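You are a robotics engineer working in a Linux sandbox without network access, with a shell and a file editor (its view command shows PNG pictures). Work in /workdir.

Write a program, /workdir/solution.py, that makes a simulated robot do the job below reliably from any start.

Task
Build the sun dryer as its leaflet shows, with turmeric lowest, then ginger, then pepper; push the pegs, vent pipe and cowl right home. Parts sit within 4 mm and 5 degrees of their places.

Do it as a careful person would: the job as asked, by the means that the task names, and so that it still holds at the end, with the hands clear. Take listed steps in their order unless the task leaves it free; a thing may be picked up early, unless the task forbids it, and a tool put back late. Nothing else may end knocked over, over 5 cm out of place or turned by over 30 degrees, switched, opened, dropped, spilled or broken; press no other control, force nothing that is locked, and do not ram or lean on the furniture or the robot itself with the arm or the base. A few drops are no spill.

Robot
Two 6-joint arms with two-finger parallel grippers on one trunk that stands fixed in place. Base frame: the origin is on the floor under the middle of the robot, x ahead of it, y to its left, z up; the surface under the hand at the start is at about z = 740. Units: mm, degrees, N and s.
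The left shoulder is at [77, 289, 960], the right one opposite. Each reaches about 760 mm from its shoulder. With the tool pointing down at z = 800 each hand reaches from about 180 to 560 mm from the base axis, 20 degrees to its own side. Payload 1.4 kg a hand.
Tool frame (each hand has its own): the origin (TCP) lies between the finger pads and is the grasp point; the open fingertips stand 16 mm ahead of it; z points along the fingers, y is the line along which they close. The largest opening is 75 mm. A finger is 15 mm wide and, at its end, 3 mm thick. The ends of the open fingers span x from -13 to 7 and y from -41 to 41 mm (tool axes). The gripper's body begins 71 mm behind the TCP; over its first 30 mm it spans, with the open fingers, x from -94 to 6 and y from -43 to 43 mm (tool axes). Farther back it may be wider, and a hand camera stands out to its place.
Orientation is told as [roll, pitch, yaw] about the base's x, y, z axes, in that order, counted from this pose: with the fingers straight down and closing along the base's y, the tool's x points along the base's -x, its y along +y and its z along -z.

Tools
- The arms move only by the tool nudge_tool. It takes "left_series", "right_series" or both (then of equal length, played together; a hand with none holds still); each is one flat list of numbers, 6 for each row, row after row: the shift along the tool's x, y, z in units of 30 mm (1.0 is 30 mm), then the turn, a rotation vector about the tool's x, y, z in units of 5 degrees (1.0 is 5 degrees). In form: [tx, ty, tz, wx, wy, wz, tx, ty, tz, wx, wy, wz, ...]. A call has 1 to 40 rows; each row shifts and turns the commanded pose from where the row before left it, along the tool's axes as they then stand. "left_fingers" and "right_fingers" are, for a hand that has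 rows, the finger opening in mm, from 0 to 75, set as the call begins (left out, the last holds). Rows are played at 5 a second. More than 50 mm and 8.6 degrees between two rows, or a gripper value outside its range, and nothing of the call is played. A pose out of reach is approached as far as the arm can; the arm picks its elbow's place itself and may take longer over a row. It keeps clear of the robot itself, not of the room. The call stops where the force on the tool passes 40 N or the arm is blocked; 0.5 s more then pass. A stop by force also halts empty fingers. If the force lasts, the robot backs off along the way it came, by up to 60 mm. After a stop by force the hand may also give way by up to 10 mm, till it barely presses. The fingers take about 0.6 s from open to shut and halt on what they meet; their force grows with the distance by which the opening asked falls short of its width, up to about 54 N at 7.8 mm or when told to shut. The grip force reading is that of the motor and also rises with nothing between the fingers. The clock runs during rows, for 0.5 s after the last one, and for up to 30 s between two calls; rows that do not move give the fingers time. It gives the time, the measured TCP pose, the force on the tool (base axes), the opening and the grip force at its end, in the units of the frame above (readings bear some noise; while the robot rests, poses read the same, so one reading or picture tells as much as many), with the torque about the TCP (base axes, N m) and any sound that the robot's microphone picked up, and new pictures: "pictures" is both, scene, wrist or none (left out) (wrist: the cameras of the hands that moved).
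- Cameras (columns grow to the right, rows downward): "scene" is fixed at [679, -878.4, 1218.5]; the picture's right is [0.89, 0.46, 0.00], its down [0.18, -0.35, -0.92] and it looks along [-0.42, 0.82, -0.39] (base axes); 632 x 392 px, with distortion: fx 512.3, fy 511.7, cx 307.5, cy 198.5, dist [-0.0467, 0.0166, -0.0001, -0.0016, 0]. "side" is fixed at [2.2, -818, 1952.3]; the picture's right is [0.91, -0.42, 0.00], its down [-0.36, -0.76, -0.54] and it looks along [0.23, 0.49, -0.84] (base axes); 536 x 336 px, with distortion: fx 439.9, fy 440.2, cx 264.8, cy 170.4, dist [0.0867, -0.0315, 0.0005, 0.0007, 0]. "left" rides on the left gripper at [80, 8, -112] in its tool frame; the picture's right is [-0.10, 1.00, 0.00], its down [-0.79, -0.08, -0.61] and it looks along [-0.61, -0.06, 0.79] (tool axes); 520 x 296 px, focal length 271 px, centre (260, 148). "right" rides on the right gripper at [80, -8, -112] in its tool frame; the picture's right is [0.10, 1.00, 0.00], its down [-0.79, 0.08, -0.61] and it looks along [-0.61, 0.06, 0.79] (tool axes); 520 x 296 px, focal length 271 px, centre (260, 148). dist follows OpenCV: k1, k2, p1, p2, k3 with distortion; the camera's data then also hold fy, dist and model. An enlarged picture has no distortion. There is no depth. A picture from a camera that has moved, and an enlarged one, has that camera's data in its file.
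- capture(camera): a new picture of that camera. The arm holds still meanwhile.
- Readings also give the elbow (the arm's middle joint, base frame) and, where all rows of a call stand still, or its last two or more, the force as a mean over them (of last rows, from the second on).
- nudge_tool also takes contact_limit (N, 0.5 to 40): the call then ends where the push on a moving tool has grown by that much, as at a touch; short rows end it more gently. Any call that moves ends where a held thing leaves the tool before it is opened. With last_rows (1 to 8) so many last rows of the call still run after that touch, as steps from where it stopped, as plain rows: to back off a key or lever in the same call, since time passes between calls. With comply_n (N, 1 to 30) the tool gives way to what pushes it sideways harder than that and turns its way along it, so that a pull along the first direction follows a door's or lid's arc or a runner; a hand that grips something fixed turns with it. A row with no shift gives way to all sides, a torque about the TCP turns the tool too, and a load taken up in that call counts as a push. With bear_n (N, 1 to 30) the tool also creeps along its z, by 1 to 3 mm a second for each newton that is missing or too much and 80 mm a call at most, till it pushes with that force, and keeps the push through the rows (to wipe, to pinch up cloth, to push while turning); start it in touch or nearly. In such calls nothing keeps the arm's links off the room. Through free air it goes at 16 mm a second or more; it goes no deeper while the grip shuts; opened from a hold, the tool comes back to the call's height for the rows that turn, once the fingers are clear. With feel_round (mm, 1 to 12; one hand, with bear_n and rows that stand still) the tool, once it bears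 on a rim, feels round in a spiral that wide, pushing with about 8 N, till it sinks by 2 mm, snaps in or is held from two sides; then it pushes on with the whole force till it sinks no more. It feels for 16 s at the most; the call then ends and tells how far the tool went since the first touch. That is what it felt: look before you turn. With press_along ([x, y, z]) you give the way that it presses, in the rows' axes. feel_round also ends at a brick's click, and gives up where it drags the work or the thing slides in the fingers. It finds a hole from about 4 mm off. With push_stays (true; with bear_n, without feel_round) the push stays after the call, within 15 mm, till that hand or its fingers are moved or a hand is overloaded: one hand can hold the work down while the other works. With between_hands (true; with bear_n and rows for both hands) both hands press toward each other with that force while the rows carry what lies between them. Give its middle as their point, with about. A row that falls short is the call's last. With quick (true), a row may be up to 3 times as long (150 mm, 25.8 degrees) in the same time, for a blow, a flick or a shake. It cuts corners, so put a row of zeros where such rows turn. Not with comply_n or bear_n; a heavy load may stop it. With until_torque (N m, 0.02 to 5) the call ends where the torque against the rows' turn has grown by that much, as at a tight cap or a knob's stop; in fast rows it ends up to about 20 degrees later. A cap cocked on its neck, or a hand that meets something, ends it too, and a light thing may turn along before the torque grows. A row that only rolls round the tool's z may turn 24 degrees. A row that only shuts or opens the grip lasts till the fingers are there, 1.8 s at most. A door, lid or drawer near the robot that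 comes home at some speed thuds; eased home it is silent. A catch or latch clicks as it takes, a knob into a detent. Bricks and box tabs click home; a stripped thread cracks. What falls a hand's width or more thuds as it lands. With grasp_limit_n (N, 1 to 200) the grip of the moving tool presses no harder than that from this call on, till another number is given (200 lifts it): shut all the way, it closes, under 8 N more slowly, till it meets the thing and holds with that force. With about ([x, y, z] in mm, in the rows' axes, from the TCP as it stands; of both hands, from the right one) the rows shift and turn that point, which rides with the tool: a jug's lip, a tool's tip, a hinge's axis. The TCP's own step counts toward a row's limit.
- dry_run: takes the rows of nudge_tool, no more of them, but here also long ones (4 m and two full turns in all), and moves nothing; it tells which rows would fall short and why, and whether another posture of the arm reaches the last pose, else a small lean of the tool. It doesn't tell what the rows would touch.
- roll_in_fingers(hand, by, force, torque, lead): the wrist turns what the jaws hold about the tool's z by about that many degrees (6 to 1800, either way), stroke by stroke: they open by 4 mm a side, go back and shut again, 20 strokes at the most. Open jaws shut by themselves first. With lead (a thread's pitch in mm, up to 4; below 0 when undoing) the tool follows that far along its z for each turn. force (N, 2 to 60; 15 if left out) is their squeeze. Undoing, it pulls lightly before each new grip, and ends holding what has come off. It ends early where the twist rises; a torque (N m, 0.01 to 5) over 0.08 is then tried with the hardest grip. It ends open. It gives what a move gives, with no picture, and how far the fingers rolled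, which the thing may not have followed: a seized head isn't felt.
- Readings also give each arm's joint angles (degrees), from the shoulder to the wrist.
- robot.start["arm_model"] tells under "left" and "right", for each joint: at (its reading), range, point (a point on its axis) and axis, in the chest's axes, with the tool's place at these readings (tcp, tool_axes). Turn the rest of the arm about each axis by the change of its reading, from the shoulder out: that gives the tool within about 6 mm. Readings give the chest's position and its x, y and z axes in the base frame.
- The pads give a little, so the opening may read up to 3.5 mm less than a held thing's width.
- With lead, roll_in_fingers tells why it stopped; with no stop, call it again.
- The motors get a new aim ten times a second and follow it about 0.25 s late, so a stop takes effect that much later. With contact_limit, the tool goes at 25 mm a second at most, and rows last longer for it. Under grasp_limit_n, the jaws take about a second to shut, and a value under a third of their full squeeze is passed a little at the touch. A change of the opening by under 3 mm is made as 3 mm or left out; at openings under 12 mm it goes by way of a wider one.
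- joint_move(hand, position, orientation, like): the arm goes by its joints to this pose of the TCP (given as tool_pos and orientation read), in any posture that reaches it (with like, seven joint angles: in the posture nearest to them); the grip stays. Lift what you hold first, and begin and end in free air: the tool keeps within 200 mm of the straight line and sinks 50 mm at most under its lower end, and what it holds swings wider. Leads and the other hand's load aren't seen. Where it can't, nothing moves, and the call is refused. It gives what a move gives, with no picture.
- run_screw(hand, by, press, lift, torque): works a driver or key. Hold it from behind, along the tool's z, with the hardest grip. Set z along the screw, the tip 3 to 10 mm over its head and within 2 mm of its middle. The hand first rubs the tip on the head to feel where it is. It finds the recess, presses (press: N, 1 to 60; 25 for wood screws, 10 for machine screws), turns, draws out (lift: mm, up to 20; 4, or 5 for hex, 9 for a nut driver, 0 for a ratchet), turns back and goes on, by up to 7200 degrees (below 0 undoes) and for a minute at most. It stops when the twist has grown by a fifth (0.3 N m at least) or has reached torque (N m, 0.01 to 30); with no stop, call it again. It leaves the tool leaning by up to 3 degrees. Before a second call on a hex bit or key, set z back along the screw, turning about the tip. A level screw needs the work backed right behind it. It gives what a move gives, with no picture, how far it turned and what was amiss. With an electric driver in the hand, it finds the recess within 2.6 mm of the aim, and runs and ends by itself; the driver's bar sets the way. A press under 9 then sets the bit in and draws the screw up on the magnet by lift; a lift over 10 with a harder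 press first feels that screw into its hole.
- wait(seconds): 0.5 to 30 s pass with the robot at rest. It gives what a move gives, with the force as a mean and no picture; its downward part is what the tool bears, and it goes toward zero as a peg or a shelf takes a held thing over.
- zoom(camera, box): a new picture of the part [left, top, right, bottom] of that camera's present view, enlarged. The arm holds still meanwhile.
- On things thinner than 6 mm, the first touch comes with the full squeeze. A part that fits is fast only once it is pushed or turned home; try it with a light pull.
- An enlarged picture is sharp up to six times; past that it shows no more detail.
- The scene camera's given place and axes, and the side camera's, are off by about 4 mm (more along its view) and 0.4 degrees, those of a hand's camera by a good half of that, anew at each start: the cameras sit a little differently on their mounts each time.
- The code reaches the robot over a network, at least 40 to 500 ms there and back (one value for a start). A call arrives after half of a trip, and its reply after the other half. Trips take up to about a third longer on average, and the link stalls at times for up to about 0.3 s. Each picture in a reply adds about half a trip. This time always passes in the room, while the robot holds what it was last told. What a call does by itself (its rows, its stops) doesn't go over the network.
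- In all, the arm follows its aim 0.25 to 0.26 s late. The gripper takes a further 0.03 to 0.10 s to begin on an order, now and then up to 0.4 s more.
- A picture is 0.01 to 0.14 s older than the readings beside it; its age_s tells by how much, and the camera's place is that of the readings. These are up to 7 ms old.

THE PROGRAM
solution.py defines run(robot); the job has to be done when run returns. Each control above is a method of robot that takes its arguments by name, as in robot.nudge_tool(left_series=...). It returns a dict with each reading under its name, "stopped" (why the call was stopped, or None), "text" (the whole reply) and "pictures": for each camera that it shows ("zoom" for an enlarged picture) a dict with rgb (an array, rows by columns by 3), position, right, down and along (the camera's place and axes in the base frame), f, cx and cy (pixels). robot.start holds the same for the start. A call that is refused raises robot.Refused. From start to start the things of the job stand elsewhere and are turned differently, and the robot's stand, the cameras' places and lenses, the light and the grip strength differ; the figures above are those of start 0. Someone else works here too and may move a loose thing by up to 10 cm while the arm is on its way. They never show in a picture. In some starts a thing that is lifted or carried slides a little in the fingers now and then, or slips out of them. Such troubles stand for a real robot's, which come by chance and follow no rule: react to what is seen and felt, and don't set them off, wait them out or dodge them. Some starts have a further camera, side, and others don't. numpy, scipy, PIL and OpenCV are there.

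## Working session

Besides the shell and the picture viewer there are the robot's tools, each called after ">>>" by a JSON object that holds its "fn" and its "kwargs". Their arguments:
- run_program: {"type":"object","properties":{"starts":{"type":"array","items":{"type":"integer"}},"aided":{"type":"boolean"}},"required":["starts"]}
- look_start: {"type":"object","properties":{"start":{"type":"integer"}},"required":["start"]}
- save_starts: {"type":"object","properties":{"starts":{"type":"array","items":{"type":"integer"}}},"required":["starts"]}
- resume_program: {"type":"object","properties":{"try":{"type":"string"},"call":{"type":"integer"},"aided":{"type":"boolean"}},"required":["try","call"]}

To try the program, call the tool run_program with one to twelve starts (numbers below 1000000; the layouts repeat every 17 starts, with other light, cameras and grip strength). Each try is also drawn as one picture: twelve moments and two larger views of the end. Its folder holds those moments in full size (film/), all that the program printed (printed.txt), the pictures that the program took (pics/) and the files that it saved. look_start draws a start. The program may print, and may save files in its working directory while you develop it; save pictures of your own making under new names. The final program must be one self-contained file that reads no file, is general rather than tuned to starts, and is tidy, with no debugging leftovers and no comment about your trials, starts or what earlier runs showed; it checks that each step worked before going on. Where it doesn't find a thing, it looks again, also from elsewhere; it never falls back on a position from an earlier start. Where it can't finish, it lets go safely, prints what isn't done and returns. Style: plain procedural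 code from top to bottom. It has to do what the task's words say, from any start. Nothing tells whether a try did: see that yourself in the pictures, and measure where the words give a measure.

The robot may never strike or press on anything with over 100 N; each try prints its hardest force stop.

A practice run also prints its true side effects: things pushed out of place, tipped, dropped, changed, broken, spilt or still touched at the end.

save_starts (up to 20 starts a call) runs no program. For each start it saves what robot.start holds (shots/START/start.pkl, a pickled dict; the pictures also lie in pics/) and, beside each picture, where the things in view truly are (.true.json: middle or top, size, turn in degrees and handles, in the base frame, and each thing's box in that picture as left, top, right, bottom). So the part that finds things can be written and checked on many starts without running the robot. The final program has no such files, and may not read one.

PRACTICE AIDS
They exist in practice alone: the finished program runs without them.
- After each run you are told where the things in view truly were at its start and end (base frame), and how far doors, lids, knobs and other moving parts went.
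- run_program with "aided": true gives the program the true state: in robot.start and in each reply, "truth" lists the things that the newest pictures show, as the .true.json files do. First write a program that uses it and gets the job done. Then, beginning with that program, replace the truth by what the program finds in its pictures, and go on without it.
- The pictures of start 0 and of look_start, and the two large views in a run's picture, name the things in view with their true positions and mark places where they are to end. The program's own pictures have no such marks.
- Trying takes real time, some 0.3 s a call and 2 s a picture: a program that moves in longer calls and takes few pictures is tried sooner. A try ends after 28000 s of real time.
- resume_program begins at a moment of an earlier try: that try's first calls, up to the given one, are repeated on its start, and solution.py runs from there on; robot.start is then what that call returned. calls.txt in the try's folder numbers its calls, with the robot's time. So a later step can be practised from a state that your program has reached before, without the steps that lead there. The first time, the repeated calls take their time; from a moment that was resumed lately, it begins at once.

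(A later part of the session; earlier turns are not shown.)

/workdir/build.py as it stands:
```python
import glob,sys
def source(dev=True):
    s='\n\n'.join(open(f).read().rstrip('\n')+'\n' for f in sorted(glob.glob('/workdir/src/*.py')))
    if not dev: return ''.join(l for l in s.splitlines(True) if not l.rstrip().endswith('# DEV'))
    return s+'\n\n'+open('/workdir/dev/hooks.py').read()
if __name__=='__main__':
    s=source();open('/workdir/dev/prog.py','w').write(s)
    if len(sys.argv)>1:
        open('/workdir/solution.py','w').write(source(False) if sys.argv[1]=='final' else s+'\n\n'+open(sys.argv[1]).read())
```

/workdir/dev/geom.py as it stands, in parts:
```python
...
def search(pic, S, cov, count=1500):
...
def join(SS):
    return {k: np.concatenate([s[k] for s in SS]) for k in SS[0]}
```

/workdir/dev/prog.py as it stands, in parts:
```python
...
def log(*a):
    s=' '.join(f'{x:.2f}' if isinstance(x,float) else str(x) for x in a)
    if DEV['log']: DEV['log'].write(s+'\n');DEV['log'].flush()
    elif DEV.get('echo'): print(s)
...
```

View /workdir/runs/057_start404/film.png

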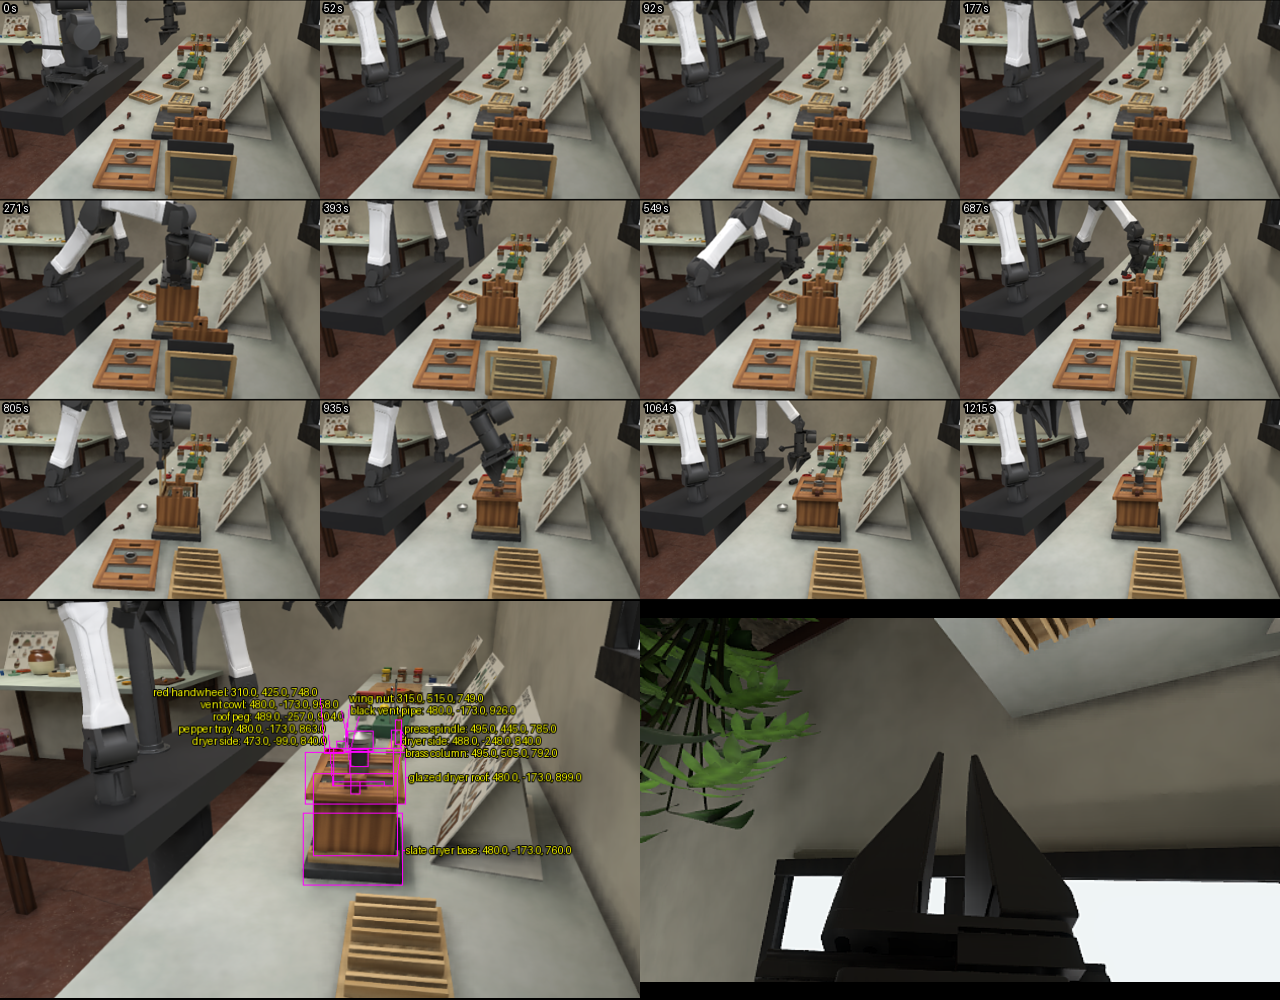

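```bash
cd /workdir && cat > dev/sheet_last.py <<'EOF'
import sys, glob, os
from PIL import Image, ImageDraw
d = sys.argv[1]; a = int(sys.argv[2]); b = int(sys.argv[3]); out = sys.argv[4]
fs = [f for f in sorted(glob.glob(d + '/pics/*.png'), key=lambda f: int(os.path.basename(f).split('_')[0])) if a <= int(os.path.basename(f).split('_')[0]) <= b]
print(len(fs), [os.path.basename(f) for f in fs])
fs = fs[-20:]
W, H, C = 380, 230, 4
S = Image.new('RGB', (W * C, H * ((len(fs) + C - 1) // C)))
for i, f in enumerate(fs):
    im = Image.open(f).convert('RGB'); im.thumbnail((W, H))
    ImageDraw.Draw(im).text((2, 2), os.path.basename(f), fill=(255, 255, 0))
    S.paste(im, (W * (i % C), H * (i // C)))
S.save(out)
EOF
python3 dev/sheet_last.py runs/057_start404 725 900 /tmp/s404.png
```

```text
46 ['727_zoom.png', '728_zoom.png', '734_zoom.png', '735_zoom.png', '749_zoom.png', '750_zoom.png', '752_zoom.png', '753_zoom.png', '755_zoom.png', '756_zoom.png', '760_scene.png', '761_left.png', '762_zoom.png', '763_zoom.png', '766_zoom.png', '767_zoom.png', '773_zoom.png', '774_zoom.png', '779_zoom.png', '780_zoom.png', '782_zoom.png', '783_zoom.png', '790_zoom.png', '791_zoom.png', '801_zoom.png', '802_zoom.png', '813_scene.png', '814_right.png', '815_zoom.png', '816_zoom.png', '819_zoom.png', '820_zoom.png', '827_zoom.png', '828_zoom.png', '833_zoom.png', '834_zoom.png', '836_zoom.png', '837_zoom.png', '847_zoom.png', '848_zoom.png', '857_zoom.png', '858_zoom.png', '860_zoom.png', '861_zoom.png', '865_zoom.png', '866_zoom.png']
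```

View /tmp/s404.png

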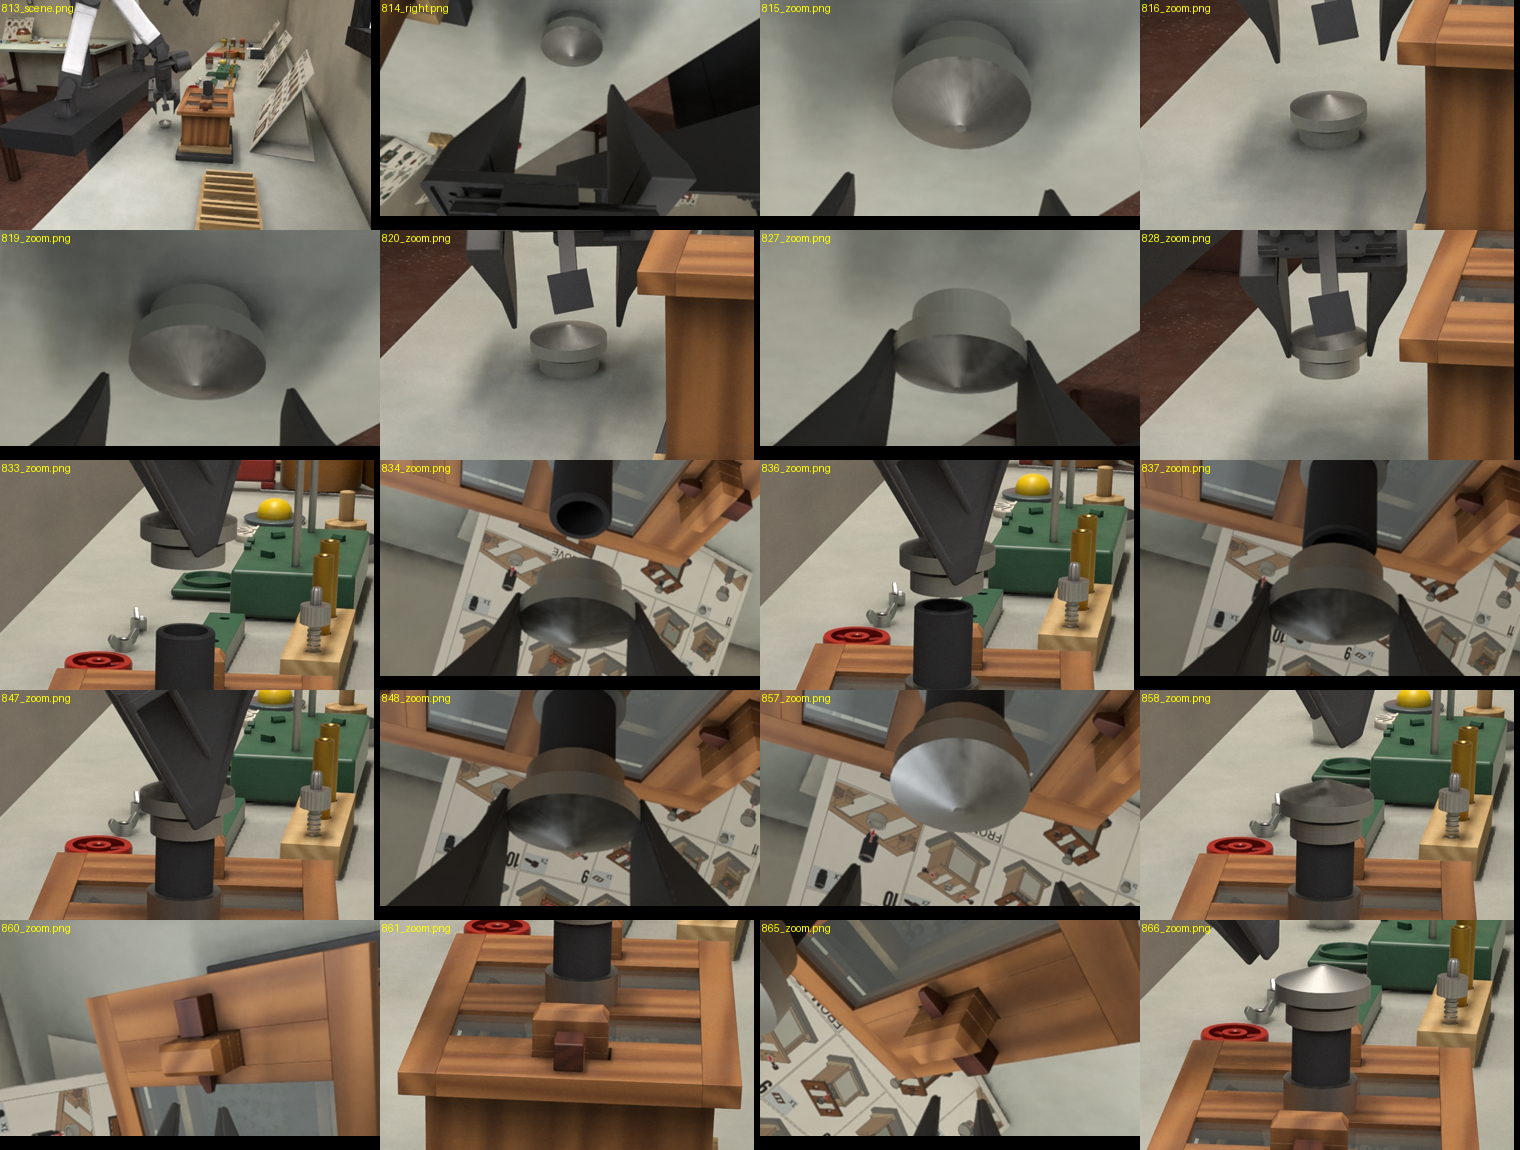

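```bash
cd /workdir
python3 build.py dev/empty.py
```

```text
(no output)
```

>>> {"fn": "run_program", "kwargs": {"starts": [403,406], "aided": true}}

```text
start 403: the program ran to its end; ended at 1188 s after 854 calls; force stops 0; side effects: none; picture: runs/058_start403/film.png
truly, at the start (base frame, mm): slate dryer base middle [421.0, -115.0, 760.0], turned -19.0 degrees; dryer side middle [521.0, -330.0, 832.0], turned -63.0 degrees; dryer side middle [543.0, -375.0, 832.0], turned 117.0 degrees; black back panel middle [573.0, -433.0, 814.0], turned 27.0 degrees; turmeric tray middle [201.0, 42.0, 749.0], turned -100.0 degrees; ginger tray middle [396.0, 99.0, 749.0], turned -83.0 degrees; pepper tray middle [225.0, 275.0, 749.0], turned 131.0 degrees; framed front pane middle [595.0, -477.0, 814.0], turned 27.0 degrees; glazed dryer roof middle [305.0, -396.0, 754.0], turned -103.0 degrees; roof peg middle [226.0, -73.0, 747.0], turned 132.0 degrees; roof peg middle [206.0, -151.0, 747.0], turned -110.0 degrees; black vent pipe middle [512.0, 140.0, 754.0], turned 126.0 degrees; vent cowl middle [574.0, 249.0, 754.0], turned 100.0 degrees; sun dryer leaflet middle [686.0, -18.0, 873.0], turned -87.0 degrees; panel holder middle [557.0, -401.0, 756.0], turned -63.0 degrees
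truly, at the end (base frame, mm): slate dryer base middle [424.0, -116.0, 760.0], turned -19.0 degrees; dryer side middle [495.0, -141.0, 840.0], turned 161.0 degrees; dryer side middle [353.0, -91.0, 840.0], turned -19.0 degrees; black back panel middle [405.0, -170.0, 822.0], turned -19.0 degrees; turmeric tray middle [424.0, -116.0, 799.0], turned -19.0 degrees; ginger tray middle [424.0, -114.0, 831.0], turned -19.0 degrees; pepper tray middle [424.0, -116.0, 863.0], turned 161.0 degrees; framed front pane middle [444.0, -61.0, 822.0], turned -19.0 degrees; glazed dryer roof middle [424.0, -117.0, 899.0], turned -19.0 degrees; roof peg middle [503.0, -144.0, 904.0], turned 160.0 degrees; roof peg middle [345.0, -89.0, 904.0], turned -19.0 degrees; black vent pipe middle [424.0, -117.0, 926.0], turned 86.0 degrees; vent cowl middle [424.0, -117.0, 958.0], turned 51.0 degrees; press spindle middle [445.0, 495.0, 785.0], turned -90.0 degrees; red handwheel middle [260.0, 475.0, 748.0], turned -90.0 degrees; brass column middle [445.0, 555.0, 792.0], turned -90.0 degrees
The dryer is built.
setbacks 0 cpu 64

start 406: the program ran to its end; ended at 1120 s after 763 calls; force stops 0; side effects: none; picture: runs/058_start406/film.png
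truly, at the start (base frame, mm): slate dryer base middle [489.0, 2.0, 760.0], turned 91.0 degrees; dryer side middle [490.0, -191.0, 832.0], turned -81.0 degrees; dryer side middle [499.0, -240.0, 832.0], turned 99.0 degrees; black back panel middle [509.0, -304.0, 814.0], turned 9.0 degrees; turmeric tray middle [263.0, 376.0, 749.0], turned -96.0 degrees; ginger tray middle [389.0, 282.0, 749.0], turned -92.0 degrees; pepper tray middle [458.0, 486.0, 749.0], turned -31.0 degrees; framed front pane middle [517.0, -353.0, 814.0], turned 9.0 degrees; glazed dryer roof middle [311.0, -285.0, 754.0], turned -95.0 degrees; roof peg middle [291.0, -30.0, 747.0], turned 170.0 degrees; roof peg middle [283.0, 96.0, 747.0], turned -169.0 degrees; black vent pipe middle [512.0, 268.0, 754.0], turned -151.0 degrees; vent cowl middle [496.0, 345.0, 754.0], turned -120.0 degrees; panel holder middle [503.0, -270.0, 756.0], turned -81.0 degrees; sun dryer leaflet middle [717.0, 213.0, 873.0], turned -92.0 degrees; red handwheel middle [310.0, 625.0, 748.0], turned -90.0 degrees
truly, at the end (base frame, mm): slate dryer base middle [489.0, 2.0, 760.0], turned 91.0 degrees; dryer side middle [491.0, -73.0, 840.0], turned 91.0 degrees; dryer side middle [488.0, 77.0, 840.0], turned -89.0 degrees; black back panel middle [548.0, 3.0, 822.0], turned 91.0 degrees; turmeric tray middle [490.0, 1.0, 799.0], turned 91.0 degrees; ginger tray middle [489.0, 2.0, 831.0], turned -89.0 degrees; pepper tray middle [490.0, 1.0, 863.0], turned -89.0 degrees; framed front pane middle [432.0, 0.0, 822.0], turned 91.0 degrees; glazed dryer roof middle [490.0, 1.0, 899.0], turned -89.0 degrees; roof peg middle [488.0, 85.0, 904.0], turned -88.0 degrees; roof peg middle [491.0, -82.0, 904.0],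 turned 91.0 degrees; black vent pipe middle [490.0, 1.0, 926.0], turned -179.0 degrees; vent cowl middle [490.0, 1.0, 958.0], turned 166.0 degrees; red handwheel middle [310.0, 625.0, 748.0], turned -90.0 degrees; press spindle middle [495.0, 645.0, 785.0], turned -90.0 degrees
The dryer is built.
setbacks 0 cpu 55
```

```bash
cd /workdir && python3 - <<'EOF'
import re, numpy as np
for r in ['058_start403','058_start406']:
    print(r)
    last=''
    for i,l in enumerate(open(f'runs/{r}/log.txt')):
        if l.startswith('STEP') or l.startswith('==') or l.startswith('##'): last=l.strip()[:40]
        m=re.search(r'F\[([^\]]*)\]',l)
        if m:
            F=np.array([float(x) for x in m.group(1).split(',')])
            if np.linalg.norm(F)>17: print('  ',i+1,last,l.strip()[:170])
EOF
python3 - <<'EOF'
import glob,os
d='/workdir/runs/057_start406'
L=open(d+'/calls.txt').read().split('\n')
print(' | '.join(l.replace('nudge_tool','N').replace('capture','C').replace('zoom','Z').replace(' s ',' ') for l in L[120:290]))
EOF
```

```text
058_start403
   3190 == checkpoint hover cowl call 818 cpu 63 [834] 1147s nudge_tool left n4 15.6mm pos[428.3, -98.7, 948.1] F[1.21, -2.04, 19.4] gap46.3 g60.1  || heard: snap
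058_start406
   2782 == checkpoint hover cowl call 729 cpu 53 [745] 1083s nudge_tool left n4 13.5mm pos[481.7, 5.2, 961.5] F[1.19, -0.95, 17.49] gap46.4 g51.6
   2783 == checkpoint hover cowl call 729 cpu 53 [746] 1085s nudge_tool left n4 13.3mm pos[480.7, 4.5, 959.7] F[3.13, -1.13, 20.24] gap46.4 g52.1  || heard: snap
121 226.8 Z | 122 228.9 N | 123 229.9 N | 124 231.4 N | 125 232.3 N | 126 232.5 Z | 127 232.8 Z | 128 234.7 N | 129 236.0 N | 130 237.4 N | 131 237.6 Z | 132 237.9 Z | 133 240.6 N | 134 241.7 N | 135 244.5 N | 136 246.8 N | 137 255.7 N | 138 257.5 N | 139 257.9 C | 140 265.2 N | 141 265.4 C | 142 268.0 N | 143 268.2 C | 144 271.6 N | 145 271.8 C | 146 276.2 N | 147 276.4 C | 148 279.8 N | 149 280.9 N | 150 281.0 C | 151 287.2 N | 152 287.4 C | 153 292.6 N | 154 292.8 C | 155 298.6 N | 156 299.7 N | 157 306.4 N | 158 306.6 C | 159 310.0 N | 160 310.2 C | 161 313.6 N | 162 313.7 C | 163 317.1 N | 164 317.3 C | 165 320.7 N | 166 321.8 N | 167 322.0 C | 168 329.1 N | 169 329.3 C | 170 333.7 N | 171 333.8 C | 172 339.3 N | 173 340.4 N | 174 347.3 N | 175 347.5 C | 176 351.1 N | 177 351.2 C | 178 353.4 N | 179 353.6 C | 180 355.7 N | 181 355.9 C | 182 361.4 N | 183 392.9 N | 184 401.6 N | 185 402.6 N | 186 403.6 N | 187 403.8 C | 188 404.1 C | 189 404.7 Z | 190 405.0 Z | 191 408.1 N | 192 408.3 C | 193 408.5 Z | 194 410.2 N | 195 411.7 N | 196 413.0 N | 197 415.1 N | 198 415.2 C | 199 415.6 Z | 200 420.4 N | 201 421.7 N | 202 425.0 N | 203 426.1 N | 204 426.2 Z | 205 426.5 C | 206 428.4 N | 207 429.3 N | 208 430.2 N | 209 430.4 C | 210 430.6 C | 211 431.2 Z | 212 431.5 C | 213 432.6 N | 214 434.2 N | 215 435.1 N | 216 436.9 N | 217 437.9 N | 218 438.1 Z | 219 438.4 C | 220 439.7 N | 221 441.2 N | 222 442.5 N | 223 443.8 N | 224 443.9 C | 225 444.2 Z | 226 453.4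 N | 227 454.4 N | 228 455.8 N | 229 457.2 N | 230 461.9 N | 231 463.1 N | 232 463.2 C | 233 463.5 C | 234 464.2 Z | 235 464.5 Z | 236 467.4 N | 237 469.7 N | 238 471.6 N | 239 472.4 N | 240 473.4 N | 241 473.5 Z | 242 473.8 Z | 243 475.5 N | 244 476.4 N | 245 477.9 N | 246 479.2 N | 247 481.1 N | 248 481.3 C | 249 481.5 Z | 250 485.0 N | 251 485.2 Z | 252 485.5 C | 253 488.2 N | 254 489.1 N | 255 490.0 N | 256 490.2 Z | 257 490.4 C | 258 491.9 N | 259 493.0 N | 260 493.9 N | 261 495.0 N | 262 495.9 N | 263 496.9 N | 264 498.4 N | 265 499.4 N | 266 499.6 Z | 267 499.9 C | 268 502.2 N | 269 503.5 N | 270 505.0 N | 271 505.1 Z | 272 505.4 Z | 273 508.2 N | 274 509.3 N | 275 515.8 N | 276 517.4 N | 277 522.5 N | 278 523.8 N | 279 524.0 C | 280 524.2 C | 281 524.9 Z | 282 525.2 Z | 283 528.6 N | 284 528.8 C | 285 529.1 Z | 286 530.8 N | 287 531.7 N | 288 532.6 N | 289 533.5 N | 290 535.2 N
```

View /workdir/runs/057_start406/film.png

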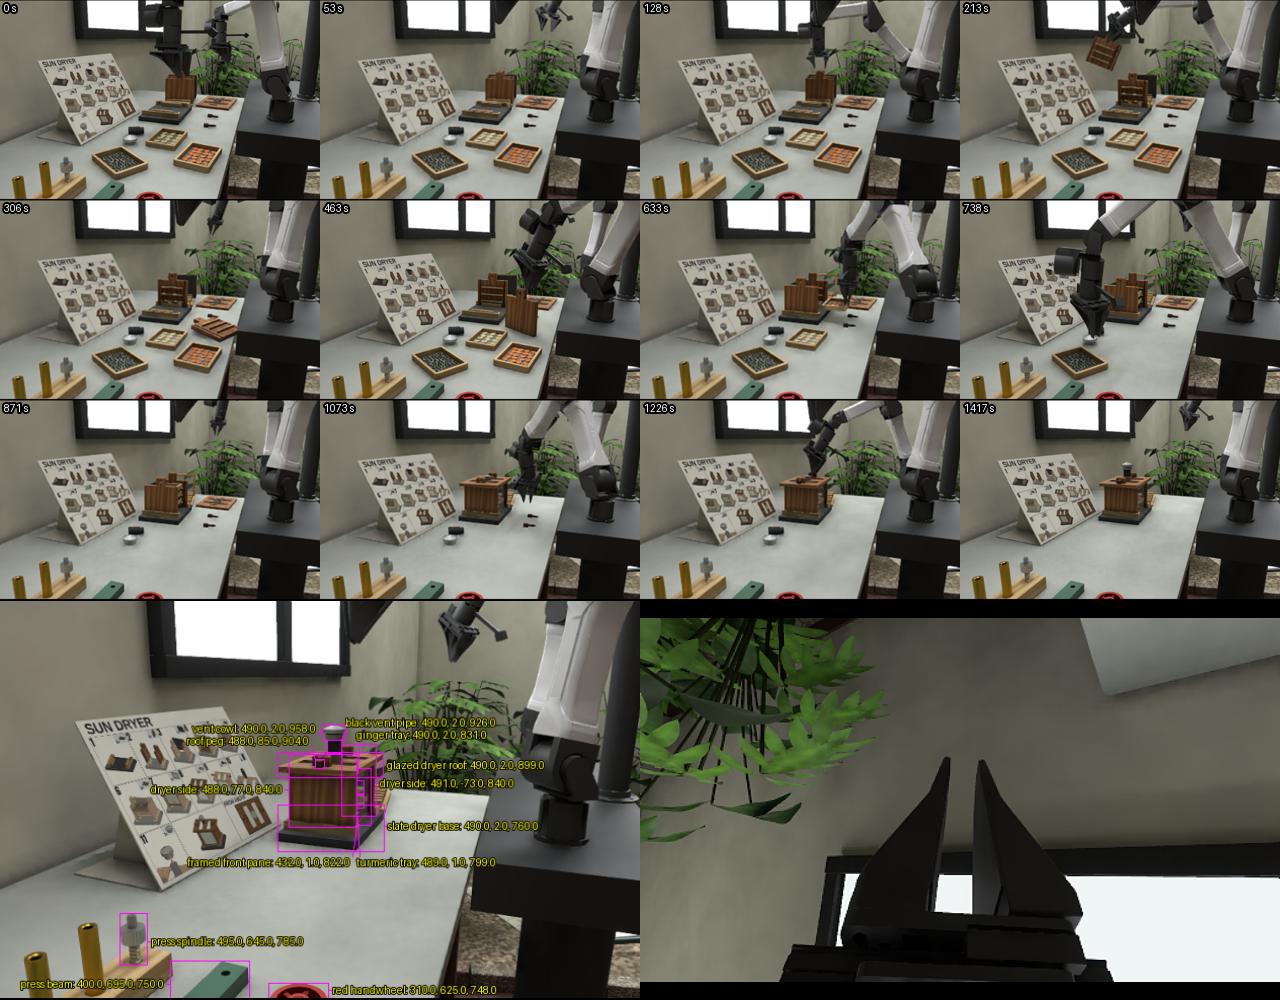

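```bash
cd /workdir && python3 dev/sheet_last.py runs/057_start406 126 150 /tmp/s406.png; grep -n "stopped on its way" -B22 -A6 solution.py | sed -n 1,90p
```

```text
9 ['129_zoom.png', '130_zoom.png', '137_zoom.png', '138_zoom.png', '142_scene.png', '143_right.png', '144_zoom.png', '145_zoom.png', '150_zoom.png']
1651-        last = np.where(moving, row, last)
1652-        aims.append(row - error_terms(hand, row - errors[:6], play) @ errors + trail - W['trail'][hand])
1653-    poses = link_frames(hand, np.array(aims), nominal_mount(hand))[5]
1654-    steps = inv(poses[:-1]) @ poses[1:]
1655-    through = all(nudge(hand, steps[first:first + 40], gap, **options) for first in range(0, len(steps), 40))
1656-    moved = W['state'][hand]['q'] - state['q']
1657-    short = np.clip(W['trail'][hand] + aims[-1] - W['state'][hand]['q'], -STICTION, STICTION)
1658-    W['trail'][hand] = np.where(np.abs(moved) > 0.5, trail, short)
1659-    return through
1660-
1661-
1662-def eased(count):
1663-    return (1 - np.cos(np.linspace(0, np.pi, count + 1)[1:, None])) / 2
1664-
1665-
1666-def travel(hand, path, gap=None):
1667-    for goal in path[1:]:
1668-        start = true_joints(hand)
1669-        tool = tool_at(hand, np.linspace(start, goal, 21))
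1670-        mm, degrees = apart(tool[:-1], tool[1:])
1671-        count = int(max(20 * mm.max() / 22, 20 * degrees.max() / 4.6, min(mm.sum() / 6, 10))) + 3
1672-        if not follow(hand, start + (goal - start) * eased(count), gap):
1673:            raise mishap(hand, 'the arm was stopped on its way')
1674-        log('  leg', hand, apart(W['aim'][hand], W['state'][hand]['read'])[0], W['state'][hand]['q'])  # DEV
1675-        relax(hand)
1676-        W['aim'][hand] = W['state'][hand]['read']
1677-
1678-
1679-def glide(hand, T, pace=8.0, gap=None, **options):
```

View /tmp/s406.png

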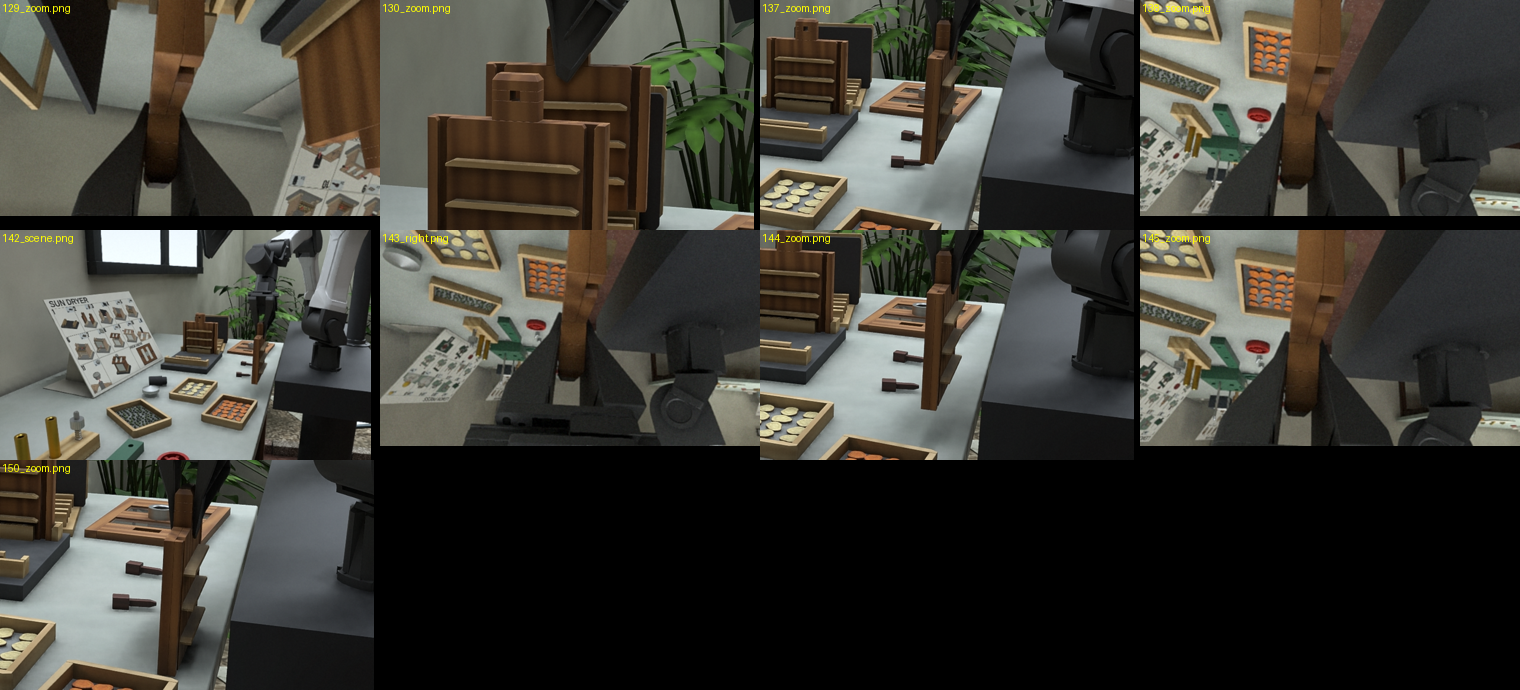

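```bash
cd /workdir && python3 dev/sheet_last.py runs/057_start406 149 185 /tmp/s406.png; sed -n 108,140p runs/057_start406/calls.txt | tr '\n' '|'; ls runs/057_start406/film
```

```text
12 ['150_zoom.png', '151_zoom.png', '155_zoom.png', '156_zoom.png', '165_scene.png', '167_left.png', '169_left.png', '172_left.png', '174_left.png', '177_left.png', '180_left.png', '182_left.png']
108 206.2 s zoom|109 210.1 s nudge_tool|110 213.4 s nudge_tool|111 214.7 s nudge_tool|112 220.8 s nudge_tool|113 221.9 s nudge_tool|114 222.1 s zoom|115 222.4 s zoom|116 224.7 s nudge_tool|117 225.6 s nudge_tool|118 225.8 s capture|119 226.1 s capture|120 226.6 s zoom|121 226.8 s zoom|122 228.9 s nudge_tool|123 229.9 s nudge_tool|124 231.4 s nudge_tool|125 232.3 s nudge_tool|126 232.5 s zoom|127 232.8 s zoom|128 234.7 s nudge_tool|129 236.0 s nudge_tool|130 237.4 s nudge_tool|131 237.6 s zoom|132 237.9 s zoom|133 240.6 s nudge_tool|134 241.7 s nudge_tool|135 244.5 s nudge_tool|136 246.8 s nudge_tool|137 255.7 s nudge_tool|138 257.5 s nudge_tool|139 257.9 s capture|140 265.2 s nudge_tool|00_0s.png
01_53s.png
02_128s.png
03_213s.png
04_306s.png
05_463s.png
06_633s.png
07_738s.png
08_871s.png
09_1073s.png
10_1226s.png
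11_1417s.png
```

View /tmp/s406.png

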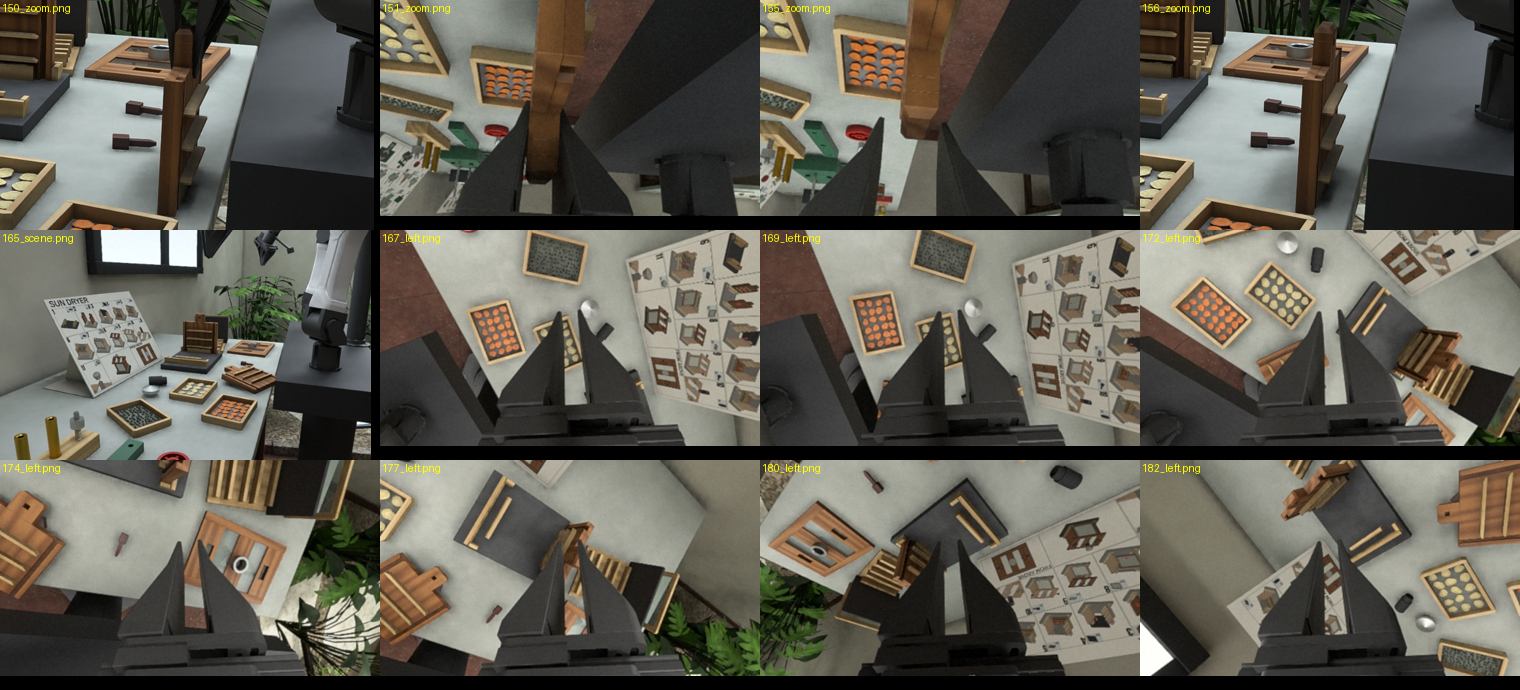

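```bash
cd /workdir && cat > solution.py <<'EOF'
from PIL import Image
def run(robot):
    print(robot.start['text'][:900])
    r = robot.capture(camera='scene')
    z = robot.zoom(camera='scene', box=[330, 40, 632, 330])
    Image.fromarray(z['pictures']['zoom']['rgb']).save('probe.png')
EOF
grep -n "def mishap" -A14 src/70_motion.py; grep -n "def nudge" -A32 src/70_motion.py
```

```text
13:def mishap(hand, text):
14-    """The setback for a move that didn't get through: a slip if the fingers have shut, else as the text says."""
15-    name = W['held'][hand]
16-    return Setback(f'the {name} slipped out of the fingers' if name and W['state'][hand]['gap'] < 1.5 else text)
17-
18-
19-def control(name, **arguments):
20-    try:
21-        reply = getattr(W['robot'], name)(**arguments)
22-    except W['robot'].Refused as refusal:
23-        raise Setback(f'the robot refused: {refusal}') from None
24-    take_readings(reply)
25-    W['snaps'] += str(reply.get('heard', '')).count('snap')
26-    return reply
27-
29:def nudge(hand, steps, gap=None, **options):
30-    """Plays steps (poses, each in the tool's axes after the one before) and keeps track of the arm's aim."""
31-    rows = to_twist(np.asarray(steps)) / ROW_UNITS
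32-    if gap is not None:
33-        options[hand + '_fingers'] = float(gap)
34-    reply = control('nudge_tool', **{hand + '_series': rows.ravel().tolist()}, **options)
35-    aims = [W['aim'][hand]]
36-    for step in from_twist(rows * ROW_UNITS):
37-        aims += list(between(aims[-1], aims[-1] @ step, 8))
38-    W['aim'][hand] = aims[apart(np.array(aims), W['state'][hand]['read'])[0].argmin() if reply['stopped'] else -1]
39-    if 'measured' in str(reply['stopped']):
40-        W['aim'][hand] = W['state'][hand]['read']
41-    return not reply['stopped']
42-
43-
44-def follow(hand, q, gap=None, **options):
45-    """Goes through true joint angles, one a row. Tells whether the arm got through without a stop."""
46-    errors, state, last = W['x'][W['arms'][hand]], W['state'][hand], true_joints(hand)
47-    play, trail, aims = state['play'], W['trail'][hand], [state['q']]
48-    for row in q:
49-        moving = np.abs(row - last) > 0.04
50-        trail = np.where(moving, np.sign(row - last) * STICTION, trail)
51-        play = -np.sign(trail[0]) if moving[0] else play
52-        last = np.where(moving, row, last)
53-        aims.append(row - error_terms(hand, row - errors[:6], play) @ errors + trail - W['trail'][hand])
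54-    poses = link_frames(hand, np.array(aims), nominal_mount(hand))[5]
55-    steps = inv(poses[:-1]) @ poses[1:]
56-    through = all(nudge(hand, steps[first:first + 40], gap, **options) for first in range(0, len(steps), 40))
57-    moved = W['state'][hand]['q'] - state['q']
58-    short = np.clip(W['trail'][hand] + aims[-1] - W['state'][hand]['q'], -STICTION, STICTION)
59-    W['trail'][hand] = np.where(np.abs(moved) > 0.5, trail, short)
60-    return through
61-
```

>>> {"fn": "resume_program", "kwargs": {"try": "057_start406", "call": 135, "aided": true}}

```text
start 406: the program ran to its end; ended at 245 s after 2 calls; force stops 0; side effects: none; picture: runs/059_start406/film.png
truly, at the start (base frame, mm): slate dryer base middle [489.0, 2.0, 760.0], turned 91.0 degrees; dryer side middle [490.0, -191.0, 832.0], turned -81.0 degrees; dryer side middle [499.0, -240.0, 832.0], turned 99.0 degrees; black back panel middle [509.0, -304.0, 814.0], turned 9.0 degrees; turmeric tray middle [263.0, 376.0, 749.0], turned -96.0 degrees; ginger tray middle [389.0, 282.0, 749.0], turned -92.0 degrees; pepper tray middle [458.0, 486.0, 749.0], turned -31.0 degrees; framed front pane middle [517.0, -353.0, 814.0], turned 9.0 degrees; glazed dryer roof middle [311.0, -285.0, 754.0], turned -95.0 degrees; roof peg middle [291.0, -30.0, 747.0], turned 170.0 degrees; roof peg middle [283.0, 96.0, 747.0], turned -169.0 degrees; black vent pipe middle [512.0, 268.0, 754.0], turned -151.0 degrees; vent cowl middle [496.0, 345.0, 754.0], turned -120.0 degrees; panel holder middle [503.0, -270.0, 756.0], turned -81.0 degrees; sun dryer leaflet middle [717.0, 213.0, 873.0], turned -92.0 degrees; red handwheel middle [310.0, 625.0, 748.0], turned -90.0 degrees
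truly, at the end (base frame, mm): slate dryer base middle [489.0, 2.0, 760.0], turned 91.0 degrees; dryer side middle [491.0, -73.0, 840.0], turned 91.0 degrees; dryer side middle [264.0, 138.0, 762.0], turned 153.0 degrees; black back panel middle [509.0, -304.0, 814.0], turned 9.0 degrees; turmeric tray middle [263.0, 376.0, 749.0], turned -96.0 degrees; ginger tray middle [389.0, 282.0, 749.0], turned -92.0 degrees; pepper tray middle [458.0, 486.0, 749.0], turned -31.0 degrees; framed front pane middle [517.0, -353.0, 814.0], turned 9.0 degrees; glazed dryer roof middle [311.0, -285.0, 754.0], turned -95.0 degrees; roof peg middle [291.0, -30.0, 747.0], turned 170.0 degrees; roof peg middle [284.0, 96.0, 747.0], turned -168.0 degrees; black vent pipe middle [512.0, 268.0, 754.0], turned -151.0 degrees; vent cowl middle [496.0, 345.0, 754.0], turned -120.0 degrees; red handwheel middle [310.0, 625.0, 748.0], turned -90.0 degrees; press spindle middle [495.0, 645.0, 785.0], turned -90.0 degrees; wing nut middle [315.0, 715.0, 749.0], turned -120.0 degrees
time_s: 244.5
left_tool_pos: [295.3, 469.7, 1117.3]
left_orientation: [0.4, -34.8, 35.5]
left_ft_force: [1.0, -0.1, 0.0]
left_ft_torque: [0.02, 0.0, 0.03]
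left_finger_gap: 11.8
left_finger_force: 0.0
left_joint angles: [-35.6, -11.4, 0.0, 86.4, 70.1, 90.3, 0.0]
left_elbow: [34.0, 281.0, 1218.8]
right_tool_pos: [203.8, 184.5, 952.4]
right_orientation: [19.8, -22.2, 46.6]
right_ft_force: [-1.2, -2.4, -0.7]
right_ft_torque: [0.04, -0.02, 0.01]
right_finger_gap: 11.5
right_finger_force: 0.0
right_joint angles: [68.3, 37.0, 0.0, 64.7, 50.6, 79.4, 20.4]
right_elbow: [125.9, -134.0, 1171.1]
right joints allow a turn about the tool's z of: [100.0, -140.0]
chest position: [0.1, 0.1, 960.1]
chest axes: [[1.0, 0.0, 0.0], [0.0, 1.0, 0.0], [0.0, 0.0, 1.0]]
stopped in row 12 (right hand): the held thing left the tool; the commanded pose is now the measured one
```

>>> {"fn": "resume_program", "kwargs": {"try": "057_start406", "call": 133, "aided": true}}

```text
start 406: the program ran to its end; ended at 241 s after 2 calls; force stops 0; side effects: sd side is still touched; picture: runs/060_start406/film.png
truly, at the start (base frame, mm): slate dryer base middle [489.0, 2.0, 760.0], turned 91.0 degrees; dryer side middle [490.0, -191.0, 832.0], turned -81.0 degrees; dryer side middle [499.0, -240.0, 832.0], turned 99.0 degrees; black back panel middle [509.0, -304.0, 814.0], turned 9.0 degrees; turmeric tray middle [263.0, 376.0, 749.0], turned -96.0 degrees; ginger tray middle [389.0, 282.0, 749.0], turned -92.0 degrees; pepper tray middle [458.0, 486.0, 749.0], turned -31.0 degrees; framed front pane middle [517.0, -353.0, 814.0], turned 9.0 degrees; glazed dryer roof middle [311.0, -285.0, 754.0], turned -95.0 degrees; roof peg middle [291.0, -30.0, 747.0], turned 170.0 degrees; roof peg middle [283.0, 96.0, 747.0], turned -169.0 degrees; black vent pipe middle [512.0, 268.0, 754.0], turned -151.0 degrees; vent cowl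 middle [496.0, 345.0, 754.0], turned -120.0 degrees; panel holder middle [503.0, -270.0, 756.0], turned -81.0 degrees; sun dryer leaflet middle [717.0, 213.0, 873.0], turned -92.0 degrees; red handwheel middle [310.0, 625.0, 748.0], turned -90.0 degrees
truly, at the end (base frame, mm): slate dryer base middle [489.0, 2.0, 760.0], turned 91.0 degrees; dryer side middle [491.0, -73.0, 840.0], turned 91.0 degrees; dryer side middle [218.0, 193.0, 846.0], turned 179.0 degrees; black back panel middle [509.0, -304.0, 814.0], turned 9.0 degrees; turmeric tray middle [263.0, 376.0, 749.0], turned -96.0 degrees; ginger tray middle [389.0, 282.0, 749.0], turned -92.0 degrees; pepper tray middle [458.0, 486.0, 749.0], turned -31.0 degrees; framed front pane middle [517.0, -353.0, 814.0], turned 9.0 degrees; glazed dryer roof middle [311.0, -285.0, 754.0], turned -95.0 degrees; roof peg middle [291.0, -30.0, 747.0], turned 170.0 degrees; roof peg middle [283.0, 96.0, 747.0], turned -169.0 degrees; black vent pipe middle [512.0, 268.0, 754.0], turned -151.0 degrees; vent cowl middle [496.0, 345.0, 754.0], turned -120.0 degrees; red handwheel middle [310.0, 625.0, 748.0], turned -90.0 degrees; press spindle middle [495.0, 645.0, 785.0], turned -90.0 degrees; wing nut middle [315.0, 715.0, 749.0], turned -120.0 degrees
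time_s: 240.6
left_tool_pos: [295.3, 469.7, 1117.3]
left_orientation: [0.4, -34.8, 35.6]
left_ft_force: [1.1, 0.0, 0.1]
left_ft_torque: [0.02, 0.0, 0.03]
left_finger_gap: 11.8
left_finger_force: 0.0
left_joint angles: [-35.6, -11.4, 0.0, 86.4, 70.1, 90.3, 0.0]
left_elbow: [34.0, 281.0, 1218.8]
right_tool_pos: [225.2, 198.3, 946.2]
right_orientation: [-1.1, -37.7, 93.0]
right_ft_force: [0.2, 1.0, -2.8]
right_ft_torque: [0.05, 0.0, -0.01]
right_finger_gap: 15.5
right_finger_force: 20.8
right_joint angles: [69.0, 33.9, 0.0, 73.1, 37.4, 76.7, -19.3]
right_elbow: [119.9, -144.0, 1179.1]
right joints allow a turn about the tool's z of: [140.0, -100.0]
chest position: [0.1, 0.1, 960.1]
chest axes: [[1.0, 0.0, 0.0], [0.0, 1.0, 0.0], [0.0, 0.0, 1.0]]
```

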